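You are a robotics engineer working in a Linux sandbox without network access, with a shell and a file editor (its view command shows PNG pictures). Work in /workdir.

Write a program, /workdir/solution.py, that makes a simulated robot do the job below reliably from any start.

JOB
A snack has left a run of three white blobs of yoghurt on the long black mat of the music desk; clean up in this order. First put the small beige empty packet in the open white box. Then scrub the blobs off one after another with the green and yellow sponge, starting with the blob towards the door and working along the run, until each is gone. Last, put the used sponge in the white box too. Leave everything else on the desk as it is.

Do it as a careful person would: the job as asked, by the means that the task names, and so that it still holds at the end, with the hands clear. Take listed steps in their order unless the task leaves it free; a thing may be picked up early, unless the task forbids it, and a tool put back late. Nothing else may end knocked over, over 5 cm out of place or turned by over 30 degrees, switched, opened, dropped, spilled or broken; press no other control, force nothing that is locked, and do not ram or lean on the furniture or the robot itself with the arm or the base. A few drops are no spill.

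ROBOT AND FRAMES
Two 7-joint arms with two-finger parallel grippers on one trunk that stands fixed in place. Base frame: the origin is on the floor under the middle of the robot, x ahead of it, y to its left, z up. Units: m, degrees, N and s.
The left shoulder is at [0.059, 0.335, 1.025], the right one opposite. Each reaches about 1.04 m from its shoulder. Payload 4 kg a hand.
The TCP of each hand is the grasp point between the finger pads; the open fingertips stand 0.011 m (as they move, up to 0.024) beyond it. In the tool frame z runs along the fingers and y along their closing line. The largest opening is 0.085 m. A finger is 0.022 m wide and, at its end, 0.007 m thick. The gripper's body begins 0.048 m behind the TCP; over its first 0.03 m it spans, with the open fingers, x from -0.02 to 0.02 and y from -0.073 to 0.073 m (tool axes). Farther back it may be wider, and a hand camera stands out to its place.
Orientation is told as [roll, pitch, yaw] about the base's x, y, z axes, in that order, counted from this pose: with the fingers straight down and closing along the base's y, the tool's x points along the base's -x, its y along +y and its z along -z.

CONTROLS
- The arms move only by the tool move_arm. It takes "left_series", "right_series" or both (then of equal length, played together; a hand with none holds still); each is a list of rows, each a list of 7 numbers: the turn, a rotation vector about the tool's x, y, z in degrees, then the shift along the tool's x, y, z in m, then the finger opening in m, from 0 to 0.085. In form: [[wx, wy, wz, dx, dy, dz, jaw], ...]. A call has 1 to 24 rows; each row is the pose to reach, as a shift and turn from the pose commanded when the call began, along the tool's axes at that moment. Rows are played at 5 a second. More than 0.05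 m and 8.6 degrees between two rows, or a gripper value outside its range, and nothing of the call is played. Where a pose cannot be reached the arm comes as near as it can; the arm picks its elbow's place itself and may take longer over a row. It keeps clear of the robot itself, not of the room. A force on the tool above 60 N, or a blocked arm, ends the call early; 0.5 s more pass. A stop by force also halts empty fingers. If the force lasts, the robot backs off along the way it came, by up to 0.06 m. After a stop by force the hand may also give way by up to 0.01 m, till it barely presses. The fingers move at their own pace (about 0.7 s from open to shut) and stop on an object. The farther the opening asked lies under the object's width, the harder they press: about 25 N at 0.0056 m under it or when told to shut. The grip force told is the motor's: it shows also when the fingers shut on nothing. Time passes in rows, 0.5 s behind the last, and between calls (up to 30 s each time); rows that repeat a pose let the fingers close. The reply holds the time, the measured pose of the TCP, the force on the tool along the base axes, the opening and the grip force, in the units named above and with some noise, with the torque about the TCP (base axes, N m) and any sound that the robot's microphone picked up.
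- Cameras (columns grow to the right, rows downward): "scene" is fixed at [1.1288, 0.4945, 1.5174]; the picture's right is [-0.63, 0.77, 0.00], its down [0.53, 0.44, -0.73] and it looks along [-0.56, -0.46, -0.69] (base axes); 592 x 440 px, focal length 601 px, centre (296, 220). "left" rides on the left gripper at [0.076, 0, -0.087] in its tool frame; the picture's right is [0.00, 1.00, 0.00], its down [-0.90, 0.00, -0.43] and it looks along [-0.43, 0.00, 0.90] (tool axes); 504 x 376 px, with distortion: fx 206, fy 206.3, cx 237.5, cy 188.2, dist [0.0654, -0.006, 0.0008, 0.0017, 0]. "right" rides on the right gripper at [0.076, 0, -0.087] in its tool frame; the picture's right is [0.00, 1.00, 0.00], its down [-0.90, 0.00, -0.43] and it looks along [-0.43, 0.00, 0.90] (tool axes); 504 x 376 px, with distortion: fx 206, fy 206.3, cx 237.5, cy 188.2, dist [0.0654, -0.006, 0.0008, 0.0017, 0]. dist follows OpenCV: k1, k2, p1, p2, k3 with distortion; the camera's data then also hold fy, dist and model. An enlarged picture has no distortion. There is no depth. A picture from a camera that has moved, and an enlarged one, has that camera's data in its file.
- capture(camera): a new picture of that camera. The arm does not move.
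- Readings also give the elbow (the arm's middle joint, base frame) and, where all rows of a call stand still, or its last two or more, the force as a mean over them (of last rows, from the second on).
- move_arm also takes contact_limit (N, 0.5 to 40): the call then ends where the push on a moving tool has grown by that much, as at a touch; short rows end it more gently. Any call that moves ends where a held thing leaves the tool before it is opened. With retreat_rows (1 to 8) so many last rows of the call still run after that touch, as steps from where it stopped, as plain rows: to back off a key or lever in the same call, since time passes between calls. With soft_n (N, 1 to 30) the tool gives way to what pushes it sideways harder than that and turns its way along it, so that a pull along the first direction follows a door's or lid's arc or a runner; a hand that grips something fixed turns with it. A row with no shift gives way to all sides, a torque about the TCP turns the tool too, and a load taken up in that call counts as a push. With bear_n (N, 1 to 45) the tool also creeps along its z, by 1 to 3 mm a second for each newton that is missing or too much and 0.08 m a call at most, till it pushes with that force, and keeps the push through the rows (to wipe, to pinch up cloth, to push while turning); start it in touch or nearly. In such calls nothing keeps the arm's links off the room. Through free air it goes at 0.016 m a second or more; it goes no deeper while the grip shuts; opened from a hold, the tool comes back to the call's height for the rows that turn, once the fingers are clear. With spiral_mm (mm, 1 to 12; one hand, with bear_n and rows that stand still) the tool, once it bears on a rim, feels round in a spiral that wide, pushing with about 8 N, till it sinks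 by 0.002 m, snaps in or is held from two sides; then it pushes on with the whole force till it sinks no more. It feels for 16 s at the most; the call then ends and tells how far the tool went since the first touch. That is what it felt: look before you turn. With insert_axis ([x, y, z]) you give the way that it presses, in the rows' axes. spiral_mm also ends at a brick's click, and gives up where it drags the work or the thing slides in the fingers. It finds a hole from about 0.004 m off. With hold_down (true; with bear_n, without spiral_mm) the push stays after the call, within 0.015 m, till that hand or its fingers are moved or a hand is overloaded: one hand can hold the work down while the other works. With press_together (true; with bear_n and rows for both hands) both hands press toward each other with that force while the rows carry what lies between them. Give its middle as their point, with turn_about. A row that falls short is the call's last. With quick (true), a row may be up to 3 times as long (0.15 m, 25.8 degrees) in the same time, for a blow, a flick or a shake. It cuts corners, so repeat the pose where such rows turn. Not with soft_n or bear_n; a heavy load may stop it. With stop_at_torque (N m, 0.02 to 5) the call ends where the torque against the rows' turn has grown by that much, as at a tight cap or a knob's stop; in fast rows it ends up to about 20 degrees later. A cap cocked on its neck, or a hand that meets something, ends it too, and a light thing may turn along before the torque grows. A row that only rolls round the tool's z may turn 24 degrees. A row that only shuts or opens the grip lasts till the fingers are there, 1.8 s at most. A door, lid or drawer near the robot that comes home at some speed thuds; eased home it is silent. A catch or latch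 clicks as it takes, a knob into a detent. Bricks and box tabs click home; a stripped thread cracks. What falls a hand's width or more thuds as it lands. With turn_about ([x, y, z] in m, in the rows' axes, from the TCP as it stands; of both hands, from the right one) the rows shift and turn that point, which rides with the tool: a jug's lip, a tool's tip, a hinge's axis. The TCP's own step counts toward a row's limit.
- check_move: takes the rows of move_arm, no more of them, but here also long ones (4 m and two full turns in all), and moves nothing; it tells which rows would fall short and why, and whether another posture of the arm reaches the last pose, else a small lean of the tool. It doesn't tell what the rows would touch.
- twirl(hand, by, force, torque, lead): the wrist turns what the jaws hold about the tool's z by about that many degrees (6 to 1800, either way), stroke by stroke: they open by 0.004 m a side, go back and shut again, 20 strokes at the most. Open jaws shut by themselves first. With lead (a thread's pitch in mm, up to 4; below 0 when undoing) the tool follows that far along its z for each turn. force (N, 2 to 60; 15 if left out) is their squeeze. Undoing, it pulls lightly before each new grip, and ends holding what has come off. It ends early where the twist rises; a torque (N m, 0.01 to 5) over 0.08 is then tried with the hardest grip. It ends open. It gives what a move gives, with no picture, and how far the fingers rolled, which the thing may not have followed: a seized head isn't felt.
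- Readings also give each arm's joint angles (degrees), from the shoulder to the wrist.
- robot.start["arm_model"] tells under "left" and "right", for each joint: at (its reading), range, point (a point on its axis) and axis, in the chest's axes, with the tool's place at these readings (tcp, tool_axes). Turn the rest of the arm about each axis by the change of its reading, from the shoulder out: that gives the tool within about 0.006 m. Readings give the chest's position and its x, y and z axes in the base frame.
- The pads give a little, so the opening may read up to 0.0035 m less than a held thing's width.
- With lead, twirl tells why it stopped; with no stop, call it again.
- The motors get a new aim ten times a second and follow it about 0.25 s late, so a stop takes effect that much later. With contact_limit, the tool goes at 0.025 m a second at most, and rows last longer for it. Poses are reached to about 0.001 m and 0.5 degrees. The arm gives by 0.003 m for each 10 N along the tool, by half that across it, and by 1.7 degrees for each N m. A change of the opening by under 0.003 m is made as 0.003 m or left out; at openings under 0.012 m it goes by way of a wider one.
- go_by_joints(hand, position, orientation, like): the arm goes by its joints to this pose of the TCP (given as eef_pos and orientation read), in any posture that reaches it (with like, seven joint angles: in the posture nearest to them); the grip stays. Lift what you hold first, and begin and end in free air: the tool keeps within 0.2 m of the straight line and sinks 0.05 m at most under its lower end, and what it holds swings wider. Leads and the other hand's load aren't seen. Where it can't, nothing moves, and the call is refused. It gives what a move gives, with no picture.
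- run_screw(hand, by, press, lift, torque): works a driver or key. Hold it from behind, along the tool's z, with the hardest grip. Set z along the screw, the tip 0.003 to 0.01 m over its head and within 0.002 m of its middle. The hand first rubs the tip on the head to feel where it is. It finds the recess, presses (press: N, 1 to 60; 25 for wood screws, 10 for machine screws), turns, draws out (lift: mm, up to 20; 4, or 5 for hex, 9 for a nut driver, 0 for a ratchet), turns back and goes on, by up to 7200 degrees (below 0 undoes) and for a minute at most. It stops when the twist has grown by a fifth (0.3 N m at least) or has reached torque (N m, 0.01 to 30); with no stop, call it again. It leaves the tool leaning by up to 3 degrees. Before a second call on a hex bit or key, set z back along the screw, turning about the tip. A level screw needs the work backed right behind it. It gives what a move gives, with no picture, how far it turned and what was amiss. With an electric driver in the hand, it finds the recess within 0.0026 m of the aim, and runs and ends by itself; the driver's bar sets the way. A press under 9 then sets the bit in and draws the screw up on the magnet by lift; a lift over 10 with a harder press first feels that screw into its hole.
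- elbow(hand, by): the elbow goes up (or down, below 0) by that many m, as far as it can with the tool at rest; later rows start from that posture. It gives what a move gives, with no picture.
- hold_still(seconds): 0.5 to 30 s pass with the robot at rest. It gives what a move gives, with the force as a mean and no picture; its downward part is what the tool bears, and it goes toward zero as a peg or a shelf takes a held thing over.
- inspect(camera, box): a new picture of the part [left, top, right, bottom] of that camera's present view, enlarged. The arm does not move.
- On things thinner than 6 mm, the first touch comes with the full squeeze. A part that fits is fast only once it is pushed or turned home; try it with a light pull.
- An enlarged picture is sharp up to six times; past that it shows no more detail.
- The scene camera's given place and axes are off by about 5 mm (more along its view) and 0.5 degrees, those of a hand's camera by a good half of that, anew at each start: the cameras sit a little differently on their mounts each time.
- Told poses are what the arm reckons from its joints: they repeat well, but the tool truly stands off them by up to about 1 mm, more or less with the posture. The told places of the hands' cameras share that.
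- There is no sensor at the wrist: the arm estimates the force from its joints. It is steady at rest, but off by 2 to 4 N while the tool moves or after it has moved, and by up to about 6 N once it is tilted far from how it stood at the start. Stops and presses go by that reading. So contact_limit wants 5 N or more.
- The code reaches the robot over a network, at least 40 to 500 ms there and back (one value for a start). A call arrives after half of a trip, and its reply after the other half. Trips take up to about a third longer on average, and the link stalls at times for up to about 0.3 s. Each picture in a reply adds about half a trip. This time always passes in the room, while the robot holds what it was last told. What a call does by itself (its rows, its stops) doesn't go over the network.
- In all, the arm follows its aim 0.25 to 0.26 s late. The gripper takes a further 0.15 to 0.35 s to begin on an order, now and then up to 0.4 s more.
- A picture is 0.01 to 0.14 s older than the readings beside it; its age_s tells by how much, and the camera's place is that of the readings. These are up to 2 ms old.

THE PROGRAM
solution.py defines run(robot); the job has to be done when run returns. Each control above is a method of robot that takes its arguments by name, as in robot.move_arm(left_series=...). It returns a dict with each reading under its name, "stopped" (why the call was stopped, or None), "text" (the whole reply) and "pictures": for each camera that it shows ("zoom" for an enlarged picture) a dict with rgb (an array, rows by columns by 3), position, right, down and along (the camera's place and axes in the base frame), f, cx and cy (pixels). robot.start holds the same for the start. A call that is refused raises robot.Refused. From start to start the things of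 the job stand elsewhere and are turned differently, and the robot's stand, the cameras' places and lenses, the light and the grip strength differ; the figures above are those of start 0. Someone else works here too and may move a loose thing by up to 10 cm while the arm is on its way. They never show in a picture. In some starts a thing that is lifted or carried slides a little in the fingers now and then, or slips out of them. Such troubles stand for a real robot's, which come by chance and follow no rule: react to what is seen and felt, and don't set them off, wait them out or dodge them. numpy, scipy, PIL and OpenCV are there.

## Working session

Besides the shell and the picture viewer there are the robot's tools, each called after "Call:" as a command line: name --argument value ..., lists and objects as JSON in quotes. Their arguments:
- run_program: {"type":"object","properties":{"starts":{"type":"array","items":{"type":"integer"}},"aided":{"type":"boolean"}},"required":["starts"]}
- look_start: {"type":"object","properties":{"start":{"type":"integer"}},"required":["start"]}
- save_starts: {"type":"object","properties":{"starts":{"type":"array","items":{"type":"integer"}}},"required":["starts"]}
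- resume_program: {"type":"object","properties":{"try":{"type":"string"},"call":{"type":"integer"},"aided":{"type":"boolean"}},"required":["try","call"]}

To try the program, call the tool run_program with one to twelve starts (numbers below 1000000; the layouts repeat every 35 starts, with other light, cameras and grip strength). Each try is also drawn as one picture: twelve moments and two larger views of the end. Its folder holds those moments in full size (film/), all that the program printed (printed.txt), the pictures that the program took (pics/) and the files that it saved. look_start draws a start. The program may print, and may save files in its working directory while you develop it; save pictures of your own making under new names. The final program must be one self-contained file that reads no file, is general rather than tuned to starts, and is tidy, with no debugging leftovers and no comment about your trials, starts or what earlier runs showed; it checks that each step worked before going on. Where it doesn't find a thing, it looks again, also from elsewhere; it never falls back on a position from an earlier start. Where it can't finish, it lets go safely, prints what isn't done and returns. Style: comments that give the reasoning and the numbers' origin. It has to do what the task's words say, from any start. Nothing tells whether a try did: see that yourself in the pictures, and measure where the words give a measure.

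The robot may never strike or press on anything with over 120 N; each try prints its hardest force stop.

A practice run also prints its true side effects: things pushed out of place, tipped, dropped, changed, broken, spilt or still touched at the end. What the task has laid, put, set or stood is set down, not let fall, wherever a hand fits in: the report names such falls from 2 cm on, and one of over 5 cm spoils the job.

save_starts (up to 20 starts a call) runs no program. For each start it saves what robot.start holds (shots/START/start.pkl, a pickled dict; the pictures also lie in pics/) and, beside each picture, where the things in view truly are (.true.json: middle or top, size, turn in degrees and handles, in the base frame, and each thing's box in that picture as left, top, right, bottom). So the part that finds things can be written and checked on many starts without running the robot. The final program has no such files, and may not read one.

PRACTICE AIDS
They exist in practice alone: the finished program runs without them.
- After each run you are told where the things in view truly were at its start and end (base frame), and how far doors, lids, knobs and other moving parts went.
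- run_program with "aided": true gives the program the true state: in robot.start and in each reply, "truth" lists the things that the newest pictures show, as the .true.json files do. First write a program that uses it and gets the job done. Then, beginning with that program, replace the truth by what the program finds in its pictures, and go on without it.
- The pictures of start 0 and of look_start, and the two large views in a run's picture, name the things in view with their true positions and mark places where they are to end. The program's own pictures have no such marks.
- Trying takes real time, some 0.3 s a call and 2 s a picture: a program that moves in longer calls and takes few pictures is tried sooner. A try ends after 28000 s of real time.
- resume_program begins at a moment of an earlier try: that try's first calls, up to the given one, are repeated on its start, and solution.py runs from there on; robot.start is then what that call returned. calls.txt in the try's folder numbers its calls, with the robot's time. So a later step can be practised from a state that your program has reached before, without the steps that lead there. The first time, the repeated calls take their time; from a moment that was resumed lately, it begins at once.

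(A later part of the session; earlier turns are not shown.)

Call:
run_program --starts '[0,2,5,9,11,14,15,16,18,23,25,30]' --aided true

```text
start 0: the program ran to its end; ended at 39 s after 18 calls; force stops 0; side effects: none; picture: runs/009_start0/film.png
truly, at the start (base frame, m): empty packet middle [0.783, -0.176, 0.761], turned 13.0 degrees; storage box middle [0.719, 0.316, 0.778], turned 142.0 degrees; sponge middle [0.765, 0.01, 0.769]; cooler power button middle [0.363, 0.439, 0.76], slid to -0.0 (shut 0.0, open 0.001); cooler speed button middle [0.331, 0.468, 0.76], slid to -0.0 (shut 0.0, open 0.001); desk mat middle [0.744, -0.006, 0.751], turned -90.0 degrees; cooler cool button middle [0.3, 0.498, 0.76], slid to -0.0 (shut 0.0, open 0.001)
truly, at the end (base frame, m): empty packet middle [0.783, -0.176, 0.761], turned 13.0 degrees; storage box middle [0.719, 0.316, 0.778], turned 142.0 degrees; sponge middle [0.765, 0.01, 0.769]; phone middle [0.741, -0.494, 0.755], turned -91.0 degrees; desk mat middle [0.744, -0.006, 0.751], turned -90.0 degrees; microphone middle [0.944, 0.216, 0.945], turned to 0.0 degrees (shut 0.0, open 60.0); lowest b piano key middle [0.923, 0.195, 0.793], turned to -0.0 degrees (shut 0.0, open 3.0); guitar pick middle [0.838, -0.435, 0.753], turned -60.0 degrees; lowest a piano key middle [0.923, 0.22, 0.793], turned to -0.0 degrees (shut 0.0, open 3.0); low c piano key middle [0.923, 0.177, 0.793], turned to -0.0 degrees (shut 0.0, open 3.0); lowest g piano key middle [0.923, 0.245, 0.793], turned to -0.0 degrees (shut 0.0, open 3.0); low d piano key middle [0.923, 0.151, 0.793], turned to -0.0 degrees (shut 0.0, open 3.0); low e piano key middle [0.922, 0.126, 0.793], turned to -0.0 degrees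 (shut 0.0, open 3.0); lowest f piano key middle [0.924, 0.27, 0.793], turned to -0.0 degrees (shut 0.0, open 3.0); low f piano key middle [0.921, 0.107, 0.793], turned to -0.0 degrees (shut 0.0, open 3.0); lowest e piano key middle [0.925, 0.289, 0.793], turned to -0.0 degrees (shut 0.0, open 3.0)
truly, parts that move: cooler power button slides from 0 (shut) to 1 (open) mm: -0 at the start, -0 to -0 on the way, -0 at the end; cooler speed button slides from 0 (shut) to 1 (open) mm: -0 at the start, -0 to -0 on the way, -0 at the end; cooler cool button slides from 0 (shut) to 1 (open) mm: -0 at the start, -0 to -0 on the way, -0 at the end; high b piano key turns from 0 (shut) to 3 (open) degrees: -0 at the start, -0 to -0 on the way, -0 at the end; highest c piano key turns from 0 (shut) to 3 (open) degrees: -0 at the start, -0 to -0 on the way, -0 at the end; high a piano key turns from 0 (shut) to 3 (open) degrees: -0 at the start, -0 to -0 on the way, -0 at the end; highest d piano key turns from 0 (shut) to 3 (open) degrees: -0 at the start, -0 to -0 on the way, -0 at the end; high g piano key turns from 0 (shut) to 3 (open) degrees: -0 at the start, -0 to -0 on the way, -0 at the end
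[-9.4, -11.4, -12.9, 113.7, 0.6, 32.5, 175.5] [0.5004, -0.2999, 1.1498] [0.0, -45.0, 0.2]
time_s: 11.9
left_eef_pos: [0.4918, 0.2313, 1.0609]
left_orientation: [-0.2, 0.0, 0.0]
left_wrist_force: [-0.9, -0.8, 1.1]
left_wrist_torque: [0.12, -0.14, 0.01]
left_width: 0.0851
left_grip_force: 0.0
left_joint angles: [-11.5, 22.3, -36.3, 80.4, 13.0, 81.4, 155.4]
left_elbow: [0.2121, 0.3681, 1.4161]
right_eef_pos: [0.58, -0.3003, 0.98]
right_orientation: [0.2, 34.8, -159.9]
right_wrist_force: [-3.4, 0.1, -0.9]
right_wrist_torque: [-0.09, -0.5, -0.24]
right_width: 0.0851
right_grip_force: 0.0
right_joint angles: [-29.8, 18.1, -31.3, 112.8, -10.0, 19.2, 31.0]
right_elbow: [0.1679, -0.3992, 1.426]
chest position: [0.0001, -0.0001, 1.0246]
chest axes: [[1.0, 0.0, 0.0], [0.0, 1.0, 0.0], [0.0, 0.0, 1.0]]
time_s: 28.0
left_eef_pos: [0.5797, 0.0998, 0.9998]
left_orientation: [-0.2, 34.8, 179.9]
left_wrist_force: [-1.9, -1.7, 1.0]
left_wrist_torque: [0.02, -0.09, -0.01]
left_width: 0.0851
left_grip_force: 0.2
left_joint angles: [58.3, 22.0, 33.5, 102.3, 10.0, 28.7, -37.4]
left_elbow: [0.1502, 0.1962, 1.414]
right_eef_pos: [0.5505, -0.449, 0.9496]
right_orientation: [0.2, 30.1, -159.9]
right_wrist_force: [-3.5, 0.0, -2.1]
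right_wrist_torque: [-0.16, -0.51, -0.14]
right_width: 0.0851
right_grip_force: 0.0
right_joint angles: [-55.6, 25.4, -39.4, 109.1, -8.1, 27.9, 48.6]
right_elbow: [0.1541, -0.4789, 1.407]
chest position: [0.0001, -0.0001, 1.0246]
chest axes: [[1.0, 0.0, 0.0], [0.0, 1.0, 0.0], [0.0, 0.0, 1.0]]

start 2: the program ran to its end; ended at 36 s after 18 calls; force stops 0; side effects: none; picture: runs/009_start2/film.png
truly, at the start (base frame, m): empty packet middle [0.708, -0.316, 0.761], turned 71.0 degrees; storage box middle [0.746, 0.135, 0.778], turned -141.0 degrees; sponge middle [0.815, -0.04, 0.769]
truly, at the end (base frame, m): empty packet middle [0.708, -0.316, 0.761], turned 71.0 degrees; storage box middle [0.746, 0.135, 0.778], turned -141.0 degrees; sponge middle [0.815, -0.04, 0.769]; cooler power button middle [0.413, 0.389, 0.76], slid to -0.0 (shut 0.0, open 0.001); phone middle [0.791, -0.544, 0.755], turned -92.0 degrees; desk mat middle [0.794, -0.056, 0.751], turned -90.0 degrees; tablet wake button middle [0.864, 0.443, 0.821], slid to -0.0 (shut 0.0, open 0.001); guitar pick middle [0.888, -0.485, 0.753], turned -60.0 degrees; microphone middle [0.994, 0.166, 0.945], turned to 0.0 degrees (shut 0.0, open 60.0); lowest g piano key middle [0.973, 0.195, 0.793], turned to -0.0 degrees (shut 0.0, open 3.0); lowest a piano key middle [0.973, 0.17, 0.793], turned to -0.0 degrees (shut 0.0, open 3.0); lowest f piano key middle [0.974, 0.22, 0.793], turned to -0.0 degrees (shut 0.0, open 3.0); lowest b piano key middle [0.973, 0.145, 0.793], turned to -0.0 degrees (shut 0.0, open 3.0); lowest e piano key middle [0.975, 0.239, 0.793], turned to -0.0 degrees (shut 0.0, open 3.0); low c piano key middle [0.973, 0.126, 0.793], turned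 to -0.0 degrees (shut 0.0, open 3.0); lowest d piano key middle [0.976, 0.264, 0.793], turned to -0.0 degrees (shut 0.0, open 3.0)
truly, parts that move: high g piano key turns from 0 (shut) to 3 (open) degrees: -0 at the start, -0 to -0 on the way, -0 at the end; high a piano key turns from 0 (shut) to 3 (open) degrees: -0 at the start, -0 to -0 on the way, -0 at the end; high f piano key turns from 0 (shut) to 3 (open) degrees: -0 at the start, -0 to -0 on the way, -0 at the end; high b piano key turns from 0 (shut) to 3 (open) degrees: -0 at the start, -0 to -0 on the way, -0 at the end; high e piano key turns from 0 (shut) to 3 (open) degrees: -0 at the start, -0 to -0 on the way, -0 at the end; highest c piano key turns from 0 (shut) to 3 (open) degrees: -0 at the start, -0 to -0 on the way, -0 at the end; high d piano key turns from 0 (shut) to 3 (open) degrees: -0 at the start, -0 to -0 on the way, -0 at the end; highest d piano key turns from 0 (shut) to 3 (open) degrees: -0 at the start, -0 to -0 on the way, -0 at the end
[-101.6, 19.7, -127.4, 112.8, 47.1, 43.6, 133.9] [0.5001, -0.2996, 1.1501] [-0.3, -45.0, 0.3]
time_s: 10.7
left_eef_pos: [0.4463, 0.1114, 1.1238]
left_orientation: [0.0, 0.0, 0.0]
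left_wrist_force: [0.2, 0.7, 0.5]
left_wrist_torque: [-0.11, -0.07, 0.07]
left_width: 0.0853
left_grip_force: 0.1
left_joint angles: [13.5, 19.8, -24.6, 69.9, 8.1, 92.0, 143.5]
left_elbow: [0.1979, 0.3032, 1.4221]
right_eef_pos: [0.5795, -0.2999, 0.9802]
right_orientation: [0.1, 35.0, -159.8]
right_wrist_force: [0.8, 0.5, 0.3]
right_wrist_torque: [-0.13, -0.06, 0.0]
right_width: 0.0853
right_grip_force: 0.0
right_joint angles: [-29.6, 18.0, -30.8, 113.0, -11.6, 19.2, 32.8]
right_elbow: [0.1671, -0.398, 1.4261]
chest position: [-0.0, 0.0001, 1.0247]
chest axes: [[1.0, 0.0, 0.0], [0.0, 1.0, 0.0], [0.0, 0.0, 1.0]]
time_s: 24.9
left_eef_pos: [0.5798, 0.0995, 0.9998]
left_orientation: [-0.2, 34.8, 179.7]
left_wrist_force: [-2.1, 0.4, 0.7]
left_wrist_torque: [0.04, -0.14, -0.03]
left_width: 0.0853
left_grip_force: 0.2
left_joint angles: [59.1, 22.2, 34.7, 102.3, 8.5, 28.6, -36.0]
left_elbow: [0.149, 0.1941, 1.4128]
right_eef_pos: [0.5498, -0.4503, 0.9501]
right_orientation: [0.1, 30.0, -159.8]
right_wrist_force: [2.8, -0.3, 0.4]
right_wrist_torque: [-0.08, 0.23, 0.06]
right_width: 0.0853
right_grip_force: 0.1
right_joint angles: [-55.1, 25.1, -38.5, 108.9, -9.2, 28.3, 49.8]
right_elbow: [0.155, -0.4769, 1.4068]
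chest position: [-0.0, 0.0001, 1.0247]
chest axes: [[1.0, 0.0, 0.0], [0.0, 1.0, 0.0], [0.0, 0.0, 1.0]]

start 5: the program ran to its end; ended at 47 s after 18 calls; force stops 0; side effects: none; picture: runs/009_start5/film.png
truly, at the start (base frame, m): empty packet middle [0.744, -0.219, 0.761], turned -172.0 degrees; storage box middle [0.754, 0.377, 0.778], turned -38.0 degrees; sponge middle [0.815, 0.06, 0.769]
truly, at the end (base frame, m): empty packet middle [0.744, -0.219, 0.761], turned -172.0 degrees; storage box middle [0.754, 0.377, 0.778], turned -38.0 degrees; sponge middle [0.815, 0.06, 0.769]; desk mat middle [0.794, 0.044, 0.751], turned -90.0 degrees; phone middle [0.791, -0.444, 0.755], turned -92.0 degrees; cooler power button middle [0.413, 0.489, 0.76], slid to -0.0 (shut 0.0, open 0.001); short adapter cable middle [0.876, -0.002, 0.757], turned -90.0 degrees; black laptop lid middle [0.856, -0.613, 0.771], turned to -0.0 degrees (shut 0.0, open 104.0); black laptop middle [0.856, -0.611, 0.759], turned 2.0 degrees; low e piano key middle [0.972, 0.175, 0.793], turned to -0.0 degrees (shut 0.0, open 3.0); low d piano key middle [0.973, 0.201, 0.793], turned to -0.0 degrees (shut 0.0, open 3.0); low f piano key middle [0.971, 0.157, 0.793], turned to -0.0 degrees (shut 0.0, open 3.0); guitar pick middle [0.888, -0.385, 0.753], turned -60.0 degrees; low c piano key middle [0.973, 0.226, 0.793], turned to -0.0 degrees (shut 0.0, open 3.0); lowest b piano key middle [0.973, 0.245, 0.793], turned to -0.0 degrees (shut 0.0, open 3.0); microphone middle [0.994, 0.266, 0.945], turned to 0.0 degrees (shut 0.0, open 60.0)
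truly, parts that move: highest f piano key turns from 0 (shut) to 3 (open) degrees: -0 at the start, -0 to -0 on the way, -0 at the end; highest e piano key turns from 0 (shut) to 3 (open) degrees: -0 at the start, -0 to -0 on the way, -0 at the end; highest d piano key turns from 0 (shut) to 3 (open) degrees: -0 at the start, -0 to -0 on the way, -0 at the end; highest g piano key turns from 0 (shut) to 3 (open) degrees: -0 at the start, -0 to -0 on the way, -0 at the end; highest c piano key turns from 0 (shut) to 3 (open) degrees: -0 at the start, -0 to -0 on the way, -0 at the end; high b piano key turns from 0 (shut) to 3 (open) degrees: -0 at the start, -0 to -0 on the way, -0 at the end; highest a piano key turns from 0 (shut) to 3 (open) degrees: -0 at the start, -0 to -0 on the way, -0 at the end; high a piano key turns from 0 (shut) to 3 (open) degrees: -0 at the start, -0 to -0 on the way, -0 at the end
[-30.1, -12.6, -28.8, 113.1, -9.7, 33.3, -174.9] [0.5003, -0.2997, 1.1496] [-0.1, -44.8, -0.2]
time_s: 15.7
left_eef_pos: [0.4308, 0.1632, 1.1081]
left_orientation: [0.0, -0.1, 0.0]
left_wrist_force: [-1.4, -0.7, -0.8]
left_wrist_torque: [0.06, -0.18, 0.21]
left_width: 0.0853
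left_grip_force: 0.0
left_joint angles: [-0.1, 15.4, -33.0, 79.7, 8.4, 87.2, 147.6]
left_elbow: [0.1679, 0.3369, 1.431]
right_eef_pos: [0.5797, -0.2996, 0.9796]
right_orientation: [-0.4, 35.0, -160.4]
right_wrist_force: [1.2, -1.1, 1.8]
right_wrist_torque: [0.1, 0.16, 0.14]
right_width: 0.0853
right_grip_force: 0.1
right_joint angles: [-31.6, 18.5, -33.4, 112.9, -8.6, 18.9, 29.6]
right_elbow: [0.1679, -0.404, 1.4248]
chest position: [-0.0, -0.0001, 1.0248]
chest axes: [[1.0, 0.0, 0.0], [0.0, 1.0, 0.0], [0.0, 0.0, 1.0]]
time_s: 32.1
left_eef_pos: [0.58, 0.1004, 0.9995]
left_orientation: [-0.1, 35.2, 179.7]
left_wrist_force: [0.2, -0.3, 0.0]
left_wrist_torque: [0.01, 0.09, 0.08]
left_width: 0.0853
left_grip_force: 0.1
left_joint angles: [58.4, 21.9, 33.6, 102.7, 10.3, 28.0, -37.6]
left_elbow: [0.1499, 0.1971, 1.4142]
right_eef_pos: [0.5507, -0.4498, 0.95]
right_orientation: [0.2, 30.1, -159.7]
right_wrist_force: [0.8, -2.3, 2.4]
right_wrist_torque: [0.28, 0.21, 0.26]
right_width: 0.0853
right_grip_force: 0.1
right_joint angles: [-55.4, 25.3, -39.0, 108.9, -8.7, 28.2, 49.4]
right_elbow: [0.155, -0.4789, 1.407]
chest position: [-0.0, -0.0001, 1.0248]
chest axes: [[1.0, 0.0, 0.0], [0.0, 1.0, 0.0], [0.0, 0.0, 1.0]]

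start 9: the program ran to its end; ended at 39 s after 18 calls; force stops 0; side effects: none; picture: runs/009_start9/film.png
truly, at the start (base frame, m): empty packet middle [0.616, -0.213, 0.761], turned 3.0 degrees; storage box middle [0.651, 0.354, 0.778], turned 29.0 degrees; sponge middle [0.715, 0.06, 0.769]; desk mat middle [0.694, 0.044, 0.751], turned -90.0 degrees
truly, at the end (base frame, m): empty packet middle [0.616, -0.213, 0.761], turned 3.0 degrees; storage box middle [0.651, 0.354, 0.778], turned 29.0 degrees; sponge middle [0.715, 0.06, 0.769]; phone middle [0.691, -0.444, 0.755], turned -92.0 degrees; desk mat middle [0.694, 0.044, 0.751], turned -90.0 degrees; microphone middle [0.894, 0.266, 0.945], turned to 0.0 degrees (shut 0.0, open 60.0); low d piano key middle [0.873, 0.201, 0.793], turned to -0.0 degrees (shut 0.0, open 3.0); low e piano key middle [0.872, 0.175, 0.793], turned to -0.0 degrees (shut 0.0, open 3.0); low f piano key middle [0.871, 0.157, 0.793], turned to -0.0 degrees (shut 0.0, open 3.0); low c piano key middle [0.873, 0.226, 0.793], turned to -0.0 degrees (shut 0.0, open 3.0); lowest b piano key middle [0.873, 0.245, 0.793], turned to -0.0 degrees (shut 0.0, open 3.0); low g piano key middle [0.87, 0.132, 0.793], turned to -0.0 degrees (shut 0.0, open 3.0); lowest a piano key middle [0.873, 0.27, 0.793], turned to -0.0 degrees (shut 0.0, open 3.0); low a piano key middle [0.87, 0.107, 0.793], turned to -0.0 degrees (shut 0.0, open 3.0); guitar pick middle [0.788, -0.385, 0.753], turned -60.0 degrees; black laptop lid middle [0.756, -0.613, 0.771], turned to -0.0 degrees (shut 0.0, open 104.0)
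truly, parts that move: highest f piano key turns from 0 (shut) to 3 (open) degrees: -0 at the start, -0 to -0 on the way, -0 at the end; highest e piano key turns from 0 (shut) to 3 (open) degrees: -0 at the start, -0 to -0 on the way, -0 at the end; highest d piano key turns from 0 (shut) to 3 (open) degrees: -0 at the start, -0 to -0 on the way, -0 at the end; highest c piano key turns from 0 (shut) to 3 (open) degrees: -0 at the start, -0 to -0 on the way, -0 at the end; highest g piano key turns from 0 (shut) to 3 (open) degrees: -0 at the start, -0 to -0 on the way, -0 at the end; high b piano key turns from 0 (shut) to 3 (open) degrees: -0 at the start, -0 to -0 on the way, -0 at the end; highest a piano key turns from 0 (shut) to 3 (open) degrees: -0 at the start, -0 to -0 on the way, -0 at the end; high a piano key turns from 0 (shut) to 3 (open) degrees: -0 at the start, -0 to -0 on the way, -0 at the end
[-10.0, -11.5, -13.2, 113.6, 0.2, 32.7, 175.7] [0.5002, -0.3006, 1.1504] [0.3, -45.0, -0.3]
time_s: 11.9
left_eef_pos: [0.4333, 0.1524, 1.0759]
left_orientation: [0.0, 0.0, -0.1]
left_wrist_force: [-0.4, -1.1, -0.4]
left_wrist_torque: [0.19, 0.02, 0.04]
left_width: 0.0853
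left_grip_force: 0.0
left_joint angles: [-0.8, 17.6, -36.0, 83.6, 10.3, 82.2, 144.7]
left_elbow: [0.183, 0.338, 1.427]
right_eef_pos: [0.5798, -0.2999, 0.9804]
right_orientation: [0.2, 34.8, -159.6]
right_wrist_force: [-1.6, -0.2, -0.7]
right_wrist_torque: [0.28, -0.36, -0.12]
right_width: 0.0853
right_grip_force: 0.1
right_joint angles: [-29.2, 17.9, -30.3, 112.7, -11.5, 19.6, 32.8]
right_elbow: [0.167, -0.3969, 1.426]
chest position: [0.0001, 0.0001, 1.0249]
chest axes: [[1.0, 0.0, 0.0], [0.0, 1.0, 0.0], [0.0, 0.0, 1.0]]
time_s: 26.1
left_eef_pos: [0.58, 0.0999, 1.0003]
left_orientation: [0.2, 35.0, 180.0]
left_wrist_force: [-0.9, 0.4, -1.2]
left_wrist_torque: [-0.02, -0.26, -0.13]
left_width: 0.0853
left_grip_force: 0.1
left_joint angles: [57.9, 21.8, 33.1, 102.6, 10.1, 28.3, -37.5]
left_elbow: [0.1502, 0.1981, 1.4138]
right_eef_pos: [0.5502, -0.4503, 0.9496]
right_orientation: [0.2, 29.9, -159.7]
right_wrist_force: [-1.6, 1.1, -0.3]
right_wrist_torque: [0.01, -0.23, -0.17]
right_width: 0.0853
right_grip_force: 0.1
right_joint angles: [-54.8, 25.2, -38.2, 108.8, -9.1, 28.5, 49.8]
right_elbow: [0.156, -0.4771, 1.407]
chest position: [0.0001, 0.0001, 1.0249]
chest axes: [[1.0, 0.0, 0.0], [0.0, 1.0, 0.0], [0.0, 0.0, 1.0]]

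start 11: the program ran to its end; ended at 41 s after 18 calls; force stops 0; side effects: none; picture: runs/009_start11/film.png
truly, at the start (base frame, m): empty packet middle [0.792, -0.181, 0.761], turned -156.0 degrees; storage box middle [0.751, 0.217, 0.778], turned 0.0 degrees; sponge middle [0.765, 0.01, 0.769]; cooler power button middle [0.363, 0.439, 0.76], slid to -0.0 (shut 0.0, open 0.001); cooler speed button middle [0.331, 0.468, 0.76], slid to -0.0 (shut 0.0, open 0.001)
truly, at the end (base frame, m): empty packet middle [0.792, -0.181, 0.761], turned -156.0 degrees; storage box middle [0.751, 0.217, 0.778], turned 0.0 degrees; sponge middle [0.765, 0.01, 0.769]; phone middle [0.741, -0.494, 0.755], turned -92.0 degrees; desk mat middle [0.744, -0.006, 0.751], turned -90.0 degrees; microphone middle [0.944, 0.216, 0.945], turned to 0.0 degrees (shut 0.0, open 60.0); guitar pick middle [0.838, -0.435, 0.753], turned -60.0 degrees; lowest b piano key middle [0.923, 0.195, 0.793], turned to -0.0 degrees (shut 0.0, open 3.0); lowest a piano key middle [0.923, 0.22, 0.793], turned to -0.0 degrees (shut 0.0, open 3.0); low c piano key middle [0.923, 0.176, 0.793], turned to -0.0 degrees (shut 0.0, open 3.0); lowest g piano key middle [0.923, 0.245, 0.793], turned to -0.0 degrees (shut 0.0, open 3.0); low d piano key middle [0.923, 0.151, 0.793], turned to -0.0 degrees (shut 0.0, open 3.0); low e piano key middle [0.922, 0.125, 0.793], turned to -0.0 degrees (shut 0.0, open 3.0); lowest f piano key middle [0.924, 0.27, 0.793], turned to -0.0 degrees (shut 0.0, open 3.0); low f piano key middle [0.921, 0.107, 0.793], turned to -0.0 degrees (shut 0.0, open 3.0); lowest e piano key middle [0.925, 0.289, 0.793], turned to -0.0 degrees (shut 0.0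, open 3.0)
truly, parts that move: cooler power button slides from 0 (shut) to 1 (open) mm: -0 at the start, -0 to -0 on the way, -0 at the end; cooler speed button slides from 0 (shut) to 1 (open) mm: -0 at the start, -0 to -0 on the way, -0 at the end; high b piano key turns from 0 (shut) to 3 (open) degrees: -0 at the start, -0 to -0 on the way, -0 at the end; highest c piano key turns from 0 (shut) to 3 (open) degrees: -0 at the start, -0 to -0 on the way, -0 at the end; high a piano key turns from 0 (shut) to 3 (open) degrees: -0 at the start, -0 to -0 on the way, -0 at the end; highest d piano key turns from 0 (shut) to 3 (open) degrees: -0 at the start, -0 to -0 on the way, -0 at the end; high g piano key turns from 0 (shut) to 3 (open) degrees: -0 at the start, -0 to -0 on the way, -0 at the end; highest e piano key turns from 0 (shut) to 3 (open) degrees: -0 at the start, -0 to -0 on the way, -0 at the end
[-9.6, -11.6, -12.8, 113.6, -0.2, 32.8, 176.2] [0.4996, -0.3001, 1.1505] [0.4, -45.0, -0.1]
time_s: 12.3
left_eef_pos: [0.4321, 0.1574, 1.0554]
left_orientation: [-0.1, -0.1, -0.1]
left_wrist_force: [0.0, -0.1, -0.2]
left_wrist_torque: [0.05, 0.06, 0.05]
left_width: 0.0853
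left_grip_force: 0.1
left_joint angles: [-5.0, 18.6, -41.0, 87.3, 12.3, 78.6, 143.2]
left_elbow: [0.189, 0.348, 1.4251]
right_eef_pos: [0.58, -0.3002, 0.98]
right_orientation: [0.0, 34.8, -159.8]
right_wrist_force: [0.4, 0.8, 0.8]
right_wrist_torque: [0.03, -0.12, 0.11]
right_width: 0.0853
right_grip_force: 0.0
right_joint angles: [-30.3, 18.2, -31.8, 112.6, -9.9, 19.5, 31.2]
right_elbow: [0.1681, -0.3999, 1.4251]
chest position: [-0.0001, -0.0001, 1.0249]
chest axes: [[1.0, 0.0, 0.0], [0.0, 1.0, 0.0], [0.0, 0.0, 1.0]]
time_s: 27.1
left_eef_pos: [0.5798, 0.1001, 0.9995]
left_orientation: [0.1, 34.9, -180.0]
left_wrist_force: [-2.3, 1.1, -0.7]
left_wrist_torque: [-0.21, -0.4, 0.06]
left_width: 0.0853
left_grip_force: 0.1
left_joint angles: [57.7, 21.8, 32.9, 102.6, 10.4, 28.3, -37.8]
left_elbow: [0.1511, 0.1988, 1.414]
right_eef_pos: [0.5502, -0.4502, 0.95]
right_orientation: [0.1, 30.1, -159.8]
right_wrist_force: [1.3, 0.2, 0.2]
right_wrist_torque: [0.04, 0.08, 0.19]
right_width: 0.0853
right_grip_force: 0.0
right_joint angles: [-56.2, 25.6, -40.0, 108.9, -7.7, 28.2, 48.6]
right_elbow: [0.1529, -0.4821, 1.4062]
chest position: [-0.0001, -0.0001, 1.0249]
chest axes: [[1.0, 0.0, 0.0], [0.0, 1.0, 0.0], [0.0, 0.0, 1.0]]

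start 14: the program ran to its end; ended at 38 s after 18 calls; force stops 0; side effects: none; picture: runs/009_start14/film.png
truly, at the start (base frame, m): empty packet middle [0.85, -0.14, 0.761], turned 79.0 degrees; storage box middle [0.787, 0.262, 0.778], turned -111.0 degrees; sponge middle [0.815, 0.01, 0.769]; cooler power button middle [0.413, 0.439, 0.76], slid to -0.0 (shut 0.0, open 0.001)
truly, at the end (base frame, m): empty packet middle [0.85, -0.14, 0.761], turned 79.0 degrees; storage box middle [0.787, 0.262, 0.778], turned -111.0 degrees; sponge middle [0.815, 0.01, 0.769]; phone middle [0.791, -0.494, 0.755], turned -91.0 degrees; desk mat middle [0.794, -0.006, 0.751], turned -90.0 degrees; cooler power button middle [0.413, 0.439, 0.76], slid to -0.0 (shut 0.0, open 0.001); cooler speed button middle [0.381, 0.468, 0.76], slid to -0.0 (shut 0.0, open 0.001); guitar pick middle [0.888, -0.435, 0.753], turned -60.0 degrees; microphone middle [0.994, 0.216, 0.945], turned to 0.0 degrees (shut 0.0, open 60.0); lowest b piano key middle [0.973, 0.195, 0.793], turned to -0.0 degrees (shut 0.0, open 3.0); lowest a piano key middle [0.973, 0.22, 0.793], turned to -0.0 degrees (shut 0.0, open 3.0); low c piano key middle [0.973, 0.177, 0.793], turned to -0.0 degrees (shut 0.0, open 3.0); lowest g piano key middle [0.973, 0.245, 0.793], turned to -0.0 degrees (shut 0.0, open 3.0); low d piano key middle [0.973, 0.151, 0.793], turned to -0.0 degrees (shut 0.0, open 3.0); low e piano key middle [0.972, 0.126, 0.793], turned to -0.0 degrees (shut 0.0, open 3.0); lowest f piano key middle [0.974, 0.27, 0.793], turned to -0.0 degrees (shut 0.0, open 3.0)
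truly, parts that move: cooler power button slides from 0 (shut) to 1 (open) mm: -0 at the start, -0 to -0 on the way, -0 at the end; high b piano key turns from 0 (shut) to 3 (open) degrees: -0 at the start, -0 to -0 on the way, -0 at the end; highest c piano key turns from 0 (shut) to 3 (open) degrees: -0 at the start, -0 to -0 on the way, -0 at the end; high a piano key turns from 0 (shut) to 3 (open) degrees: -0 at the start, -0 to -0 on the way, -0 at the end; highest d piano key turns from 0 (shut) to 3 (open) degrees: -0 at the start, -0 to -0 on the way, -0 at the end; high g piano key turns from 0 (shut) to 3 (open) degrees: -0 at the start, -0 to -0 on the way, -0 at the end; highest e piano key turns from 0 (shut) to 3 (open) degrees: -0 at the start, -0 to -0 on the way, -0 at the end; highest f piano key turns from 0 (shut) to 3 (open) degrees: -0 at the start, -0 to -0 on the way, -0 at the end
[-9.9, -11.6, -13.6, 113.5, 1.0, 32.9, 174.8] [0.4995, -0.2993, 1.1506] [0.0, -44.9, -0.1]
time_s: 11.8
left_eef_pos: [0.4391, 0.137, 1.0659]
left_orientation: [0.0, 0.0, 0.0]
left_wrist_force: [-0.8, -0.2, 0.4]
left_wrist_torque: [-0.02, -0.11, -0.01]
left_width: 0.0851
left_grip_force: 0.0
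left_joint angles: [3.2, 19.1, -33.5, 83.1, 10.6, 81.0, 143.0]
left_elbow: [0.1949, 0.329, 1.424]
right_eef_pos: [0.58, -0.2999, 0.9801]
right_orientation: [0.2, 35.0, -159.7]
right_wrist_force: [-0.2, 1.0, -0.2]
right_wrist_torque: [-0.01, 0.06, 0.16]
right_width: 0.0851
right_grip_force: 0.1
right_joint angles: [-28.9, 17.8, -29.9, 113.0, -12.2, 19.1, 33.3]
right_elbow: [0.1671, -0.3961, 1.426]
chest position: [0.0, -0.0002, 1.0247]
chest axes: [[1.0, 0.0, 0.0], [0.0, 1.0, 0.0], [0.0, 0.0, 1.0]]
time_s: 26.6
left_eef_pos: [0.5801, 0.1002, 0.9995]
left_orientation: [-0.3, 35.0, 180.0]
left_wrist_force: [0.5, 2.8, 0.5]
left_wrist_torque: [-0.35, -0.16, -0.27]
left_width: 0.0851
left_grip_force: 0.1
left_joint angles: [59.1, 22.3, 34.5, 102.4, 9.7, 28.6, -37.4]
left_elbow: [0.149, 0.1938, 1.4129]
right_eef_pos: [0.55, -0.4497, 0.9497]
right_orientation: [0.1, 30.2, -159.9]
right_wrist_force: [-0.4, 1.0, 0.2]
right_wrist_torque: [-0.11, 0.0, -0.06]
right_width: 0.0851
right_grip_force: 0.1
right_joint angles: [-54.8, 25.0, -38.1, 109.1, -10.0, 28.1, 50.5]
right_elbow: [0.155, -0.476, 1.4079]
chest position: [0.0, -0.0002, 1.0247]
chest axes: [[1.0, 0.0, 0.0], [0.0, 1.0, 0.0], [0.0, 0.0, 1.0]]

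start 15: the program ran to its end; ended at 36 s after 18 calls; force stops 0; side effects: none; picture: runs/009_start15/film.png
truly, at the start (base frame, m): empty packet middle [0.662, -0.263, 0.761], turned -173.0 degrees; storage box middle [0.696, 0.258, 0.778], turned 53.0 degrees; sponge middle [0.765, 0.01, 0.769]; cooler power button middle [0.363, 0.439, 0.76], slid to -0.0 (shut 0.0, open 0.001)
truly, at the end (base frame, m): empty packet middle [0.662, -0.263, 0.761], turned -173.0 degrees; storage box middle [0.696, 0.258, 0.778], turned 53.0 degrees; sponge middle [0.765, 0.01, 0.769]; phone middle [0.741, -0.494, 0.755], turned -92.0 degrees; desk mat middle [0.744, -0.006, 0.751], turned -90.0 degrees; microphone middle [0.944, 0.216, 0.945], turned to 0.0 degrees (shut 0.0, open 60.0); lowest b piano key middle [0.923, 0.195, 0.793], turned to -0.0 degrees (shut 0.0, open 3.0); guitar pick middle [0.838, -0.435, 0.753], turned -60.0 degrees; lowest a piano key middle [0.923, 0.22, 0.793], turned to -0.0 degrees (shut 0.0, open 3.0); low c piano key middle [0.923, 0.176, 0.793], turned to -0.0 degrees (shut 0.0, open 3.0); lowest g piano key middle [0.923, 0.245, 0.793], turned to -0.0 degrees (shut 0.0, open 3.0); low d piano key middle [0.923, 0.151, 0.793], turned to -0.0 degrees (shut 0.0, open 3.0); low e piano key middle [0.922, 0.125, 0.793], turned to -0.0 degrees (shut 0.0, open 3.0); lowest f piano key middle [0.924, 0.27, 0.793], turned to -0.0 degrees (shut 0.0, open 3.0); low f piano key middle [0.921, 0.107, 0.793], turned to -0.0 degrees (shut 0.0, open 3.0); lowest e piano key middle [0.925, 0.289, 0.793], turned to -0.0 degrees (shut 0.0, open 3.0)
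truly, parts that move: cooler power button slides from 0 (shut) to 1 (open) mm: -0 at the start, -0 to -0 on the way, -0 at the end; high b piano key turns from 0 (shut) to 3 (open) degrees: -0 at the start, -0 to -0 on the way, -0 at the end; highest c piano key turns from 0 (shut) to 3 (open) degrees: -0 at the start, -0 to -0 on the way, -0 at the end; high a piano key turns from 0 (shut) to 3 (open) degrees: -0 at the start, -0 to -0 on the way, -0 at the end; highest d piano key turns from 0 (shut) to 3 (open) degrees: -0 at the start, -0 to -0 on the way, -0 at the end; high g piano key turns from 0 (shut) to 3 (open) degrees: -0 at the start, -0 to -0 on the way, -0 at the end; highest e piano key turns from 0 (shut) to 3 (open) degrees: -0 at the start, -0 to -0 on the way, -0 at the end; highest f piano key turns from 0 (shut) to 3 (open) degrees: -0 at the start, -0 to -0 on the way, -0 at the end
[-103.9, 19.0, -128.5, 113.0, 45.7, 42.4, 135.3] [0.5, -0.299, 1.1501] [-0.2, -45.2, 0.4]
time_s: 11.0
left_eef_pos: [0.4342, 0.1521, 1.0982]
left_orientation: [0.0, -0.1, 0.0]
left_wrist_force: [0.6, 0.7, 0.0]
left_wrist_torque: [-0.01, -0.05, 0.01]
left_width: 0.0852
left_grip_force: 0.1
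left_joint angles: [3.5, 16.3, -30.1, 80.0, 8.2, 85.8, 146.8]
left_elbow: [0.175, 0.3291, 1.43]
right_eef_pos: [0.5798, -0.3001, 0.9799]
right_orientation: [0.0, 35.0, -160.1]
right_wrist_force: [-0.2, 0.0, 0.9]
right_wrist_torque: [0.14, 0.01, -0.12]
right_width: 0.0852
right_grip_force: 0.0
right_joint angles: [-29.4, 18.0, -30.5, 113.0, -11.5, 19.1, 32.4]
right_elbow: [0.167, -0.3981, 1.4261]
chest position: [-0.0001, -0.0, 1.0247]
chest axes: [[1.0, 0.0, 0.0], [0.0, 1.0, 0.0], [0.0, 0.0, 1.0]]
time_s: 25.4
left_eef_pos: [0.5797, 0.1, 0.9995]
left_orientation: [-0.1, 35.1, 179.9]
left_wrist_force: [-0.6, 0.4, 0.3]
left_wrist_torque: [0.2, -0.02, 0.05]
left_width: 0.0852
left_grip_force: 0.1
left_joint angles: [59.0, 22.1, 34.4, 102.7, 9.7, 28.1, -37.2]
left_elbow: [0.149, 0.195, 1.4127]
right_eef_pos: [0.55, -0.4496, 0.9502]
right_orientation: [0.0, 30.1, -159.7]
right_wrist_force: [-0.1, -0.2, 0.7]
right_wrist_torque: [0.21, 0.13, -0.04]
right_width: 0.0852
right_grip_force: 0.3
right_joint angles: [-55.3, 25.3, -38.8, 108.9, -9.2, 28.5, 49.9]
right_elbow: [0.1539, -0.4791, 1.407]
chest position: [-0.0001, -0.0, 1.0247]
chest axes: [[1.0, 0.0, 0.0], [0.0, 1.0, 0.0], [0.0, 0.0, 1.0]]

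start 16: the program ran to its end; ended at 47 s after 18 calls; force stops 0; side effects: none; picture: runs/009_start16/film.png
truly, at the start (base frame, m): empty packet middle [0.779, -0.127, 0.761], turned 180.0 degrees; storage box middle [0.733, 0.322, 0.778], turned -16.0 degrees; sponge middle [0.765, 0.06, 0.769]; cooler power button middle [0.363, 0.489, 0.76], slid to -0.0 (shut 0.0, open 0.001); desk mat middle [0.744, 0.044, 0.751], turned -90.0 degrees; microphone middle [0.944, 0.266, 0.945], turned to 0.0 degrees (shut 0.0, open 60.0); phone middle [0.741, -0.444, 0.755], turned -92.0 degrees
truly, at the end (base frame, m): empty packet middle [0.779, -0.127, 0.761], turned 180.0 degrees; storage box middle [0.733, 0.322, 0.778], turned -16.0 degrees; sponge middle [0.765, 0.06, 0.769]; phone middle [0.741, -0.444, 0.755], turned -92.0 degrees; desk mat middle [0.744, 0.044, 0.751], turned -90.0 degrees; short adapter cable middle [0.826, -0.002, 0.757], turned -90.0 degrees; microphone middle [0.944, 0.266, 0.945], turned to 0.0 degrees (shut 0.0, open 60.0); low d piano key middle [0.923, 0.201, 0.793], turned to -0.0 degrees (shut 0.0, open 3.0); low e piano key middle [0.922, 0.175, 0.793], turned to -0.0 degrees (shut 0.0, open 3.0); low f piano key middle [0.921, 0.157, 0.793], turned to -0.0 degrees (shut 0.0, open 3.0); black laptop lid middle [0.806, -0.613, 0.771], turned to -0.0 degrees (shut 0.0, open 104.0); low c piano key middle [0.923, 0.226, 0.793], turned to -0.0 degrees (shut 0.0, open 3.0); lowest b piano key middle [0.923, 0.245, 0.793], turned to -0.0 degrees (shut 0.0, open 3.0); low g piano key middle [0.92, 0.132, 0.793], turned to -0.0 degrees (shut 0.0, open 3.0); guitar pick middle [0.838, -0.385, 0.753], turned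 -60.0 degrees; black laptop middle [0.806, -0.611, 0.759], turned 2.0 degrees
truly, parts that move: cooler power button slides from 0 (shut) to 1 (open) mm: -0 at the start, -0 to -0 on the way, -0 at the end; microphone turns from 0 (shut) to 60 (open) degrees: 0 at the start, 0 to 0 on the way, 0 at the end; highest e piano key turns from 0 (shut) to 3 (open) degrees: -0 at the start, -0 to -0 on the way, -0 at the end; highest f piano key turns from 0 (shut) to 3 (open) degrees: -0 at the start, -0 to -0 on the way, -0 at the end; highest d piano key turns from 0 (shut) to 3 (open) degrees: -0 at the start, -0 to -0 on the way, -0 at the end; highest c piano key turns from 0 (shut) to 3 (open) degrees: -0 at the start, -0 to -0 on the way, -0 at the end; highest g piano key turns from 0 (shut) to 3 (open) degrees: -0 at the start, -0 to -0 on the way, -0 at the end; high b piano key turns from 0 (shut) to 3 (open) degrees: -0 at the start, -0 to -0 on the way, -0 at the end
[-8.8, -11.5, -12.6, 113.5, 1.2, 32.9, 174.8] [0.4999, -0.2993, 1.15] [0.0, -44.9, 0.1]
time_s: 13.9
left_eef_pos: [0.5269, 0.2472, 1.0152]
left_orientation: [0.0, -0.1, 0.0]
left_wrist_force: [-0.6, -0.6, 0.1]
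left_wrist_torque: [0.1, -0.12, 0.04]
left_width: 0.0852
left_grip_force: 0.0
left_joint angles: [-17.4, 30.8, -45.6, 80.4, 22.0, 77.8, 151.3]
left_elbow: [0.26, 0.3999, 1.389]
right_eef_pos: [0.5797, -0.2999, 0.9799]
right_orientation: [-0.2, 35.0, -160.1]
right_wrist_force: [-1.2, 0.8, -0.5]
right_wrist_torque: [-0.13, -0.07, -0.04]
right_width: 0.0852
right_grip_force: 0.1
right_joint angles: [-30.6, 18.2, -32.0, 113.0, -10.2, 19.1, 31.3]
right_elbow: [0.1671, -0.401, 1.4259]
chest position: [0.0001, 0.0, 1.0248]
chest axes: [[1.0, 0.0, 0.0], [0.0, 1.0, 0.0], [0.0, 0.0, 1.0]]
time_s: 31.0
left_eef_pos: [0.58, 0.1001, 0.9995]
left_orientation: [-0.1, 34.9, 179.7]
left_wrist_force: [-2.2, 0.4, -0.1]
left_wrist_torque: [0.12, -0.35, 0.02]
left_width: 0.0852
left_grip_force: 0.0
left_joint angles: [57.8, 21.9, 33.0, 102.5, 10.3, 28.4, -37.5]
left_elbow: [0.151, 0.198, 1.4139]
right_eef_pos: [0.5502, -0.4497, 0.9498]
right_orientation: [0.1, 30.3, -160.0]
right_wrist_force: [0.2, -0.7, 0.7]
right_wrist_torque: [-0.16, -0.05, 0.1]
right_width: 0.0852
right_grip_force: 0.1
right_joint angles: [-56.2, 25.5, -40.1, 109.1, -7.9, 27.9, 48.6]
right_elbow: [0.1528, -0.482, 1.406]
chest position: [0.0001, 0.0, 1.0248]
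chest axes: [[1.0, 0.0, 0.0], [0.0, 1.0, 0.0], [0.0, 0.0, 1.0]]

start 18: the program ran to its end; ended at 39 s after 18 calls; force stops 0; side effects: none; picture: runs/009_start18/film.png
truly, at the start (base frame, m): empty packet middle [0.704, -0.249, 0.761], turned 7.0 degrees; storage box middle [0.74, 0.209, 0.778], turned 175.0 degrees; sponge middle [0.765, 0.01, 0.769]; cooler power button middle [0.363, 0.439, 0.76], slid to -0.0 (shut 0.0, open 0.001); desk mat middle [0.744, -0.006, 0.751], turned -90.0 degrees; cooler speed button middle [0.331, 0.468, 0.76], slid to -0.0 (shut 0.0, open 0.001); microphone middle [0.944, 0.216, 0.945], turned to 0.0 degrees (shut 0.0, open 60.0)
truly, at the end (base frame, m): empty packet middle [0.704, -0.249, 0.761], turned 7.0 degrees; storage box middle [0.74, 0.209, 0.778], turned 175.0 degrees; sponge middle [0.765, 0.01, 0.769]; phone middle [0.741, -0.494, 0.755], turned -92.0 degrees; desk mat middle [0.744, -0.006, 0.751], turned -90.0 degrees; microphone middle [0.944, 0.216, 0.945], turned to 0.0 degrees (shut 0.0, open 60.0); lowest b piano key middle [0.923, 0.195, 0.793], turned to -0.0 degrees (shut 0.0, open 3.0); guitar pick middle [0.838, -0.435, 0.753], turned -60.0 degrees; lowest a piano key middle [0.923, 0.22, 0.793], turned to -0.0 degrees (shut 0.0, open 3.0); low c piano key middle [0.923, 0.176, 0.793], turned to -0.0 degrees (shut 0.0, open 3.0); lowest g piano key middle [0.923, 0.245, 0.793], turned to -0.0 degrees (shut 0.0, open 3.0); low d piano key middle [0.923, 0.151, 0.793], turned to -0.0 degrees (shut 0.0, open 3.0); low e piano key middle [0.922, 0.125, 0.793], turned to -0.0 degrees (shut 0.0, open 3.0); lowest f piano key middle [0.924, 0.27, 0.793], turned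 to -0.0 degrees (shut 0.0, open 3.0); low f piano key middle [0.921, 0.107, 0.793], turned to -0.0 degrees (shut 0.0, open 3.0); lowest e piano key middle [0.925, 0.289, 0.793], turned to -0.0 degrees (shut 0.0, open 3.0)
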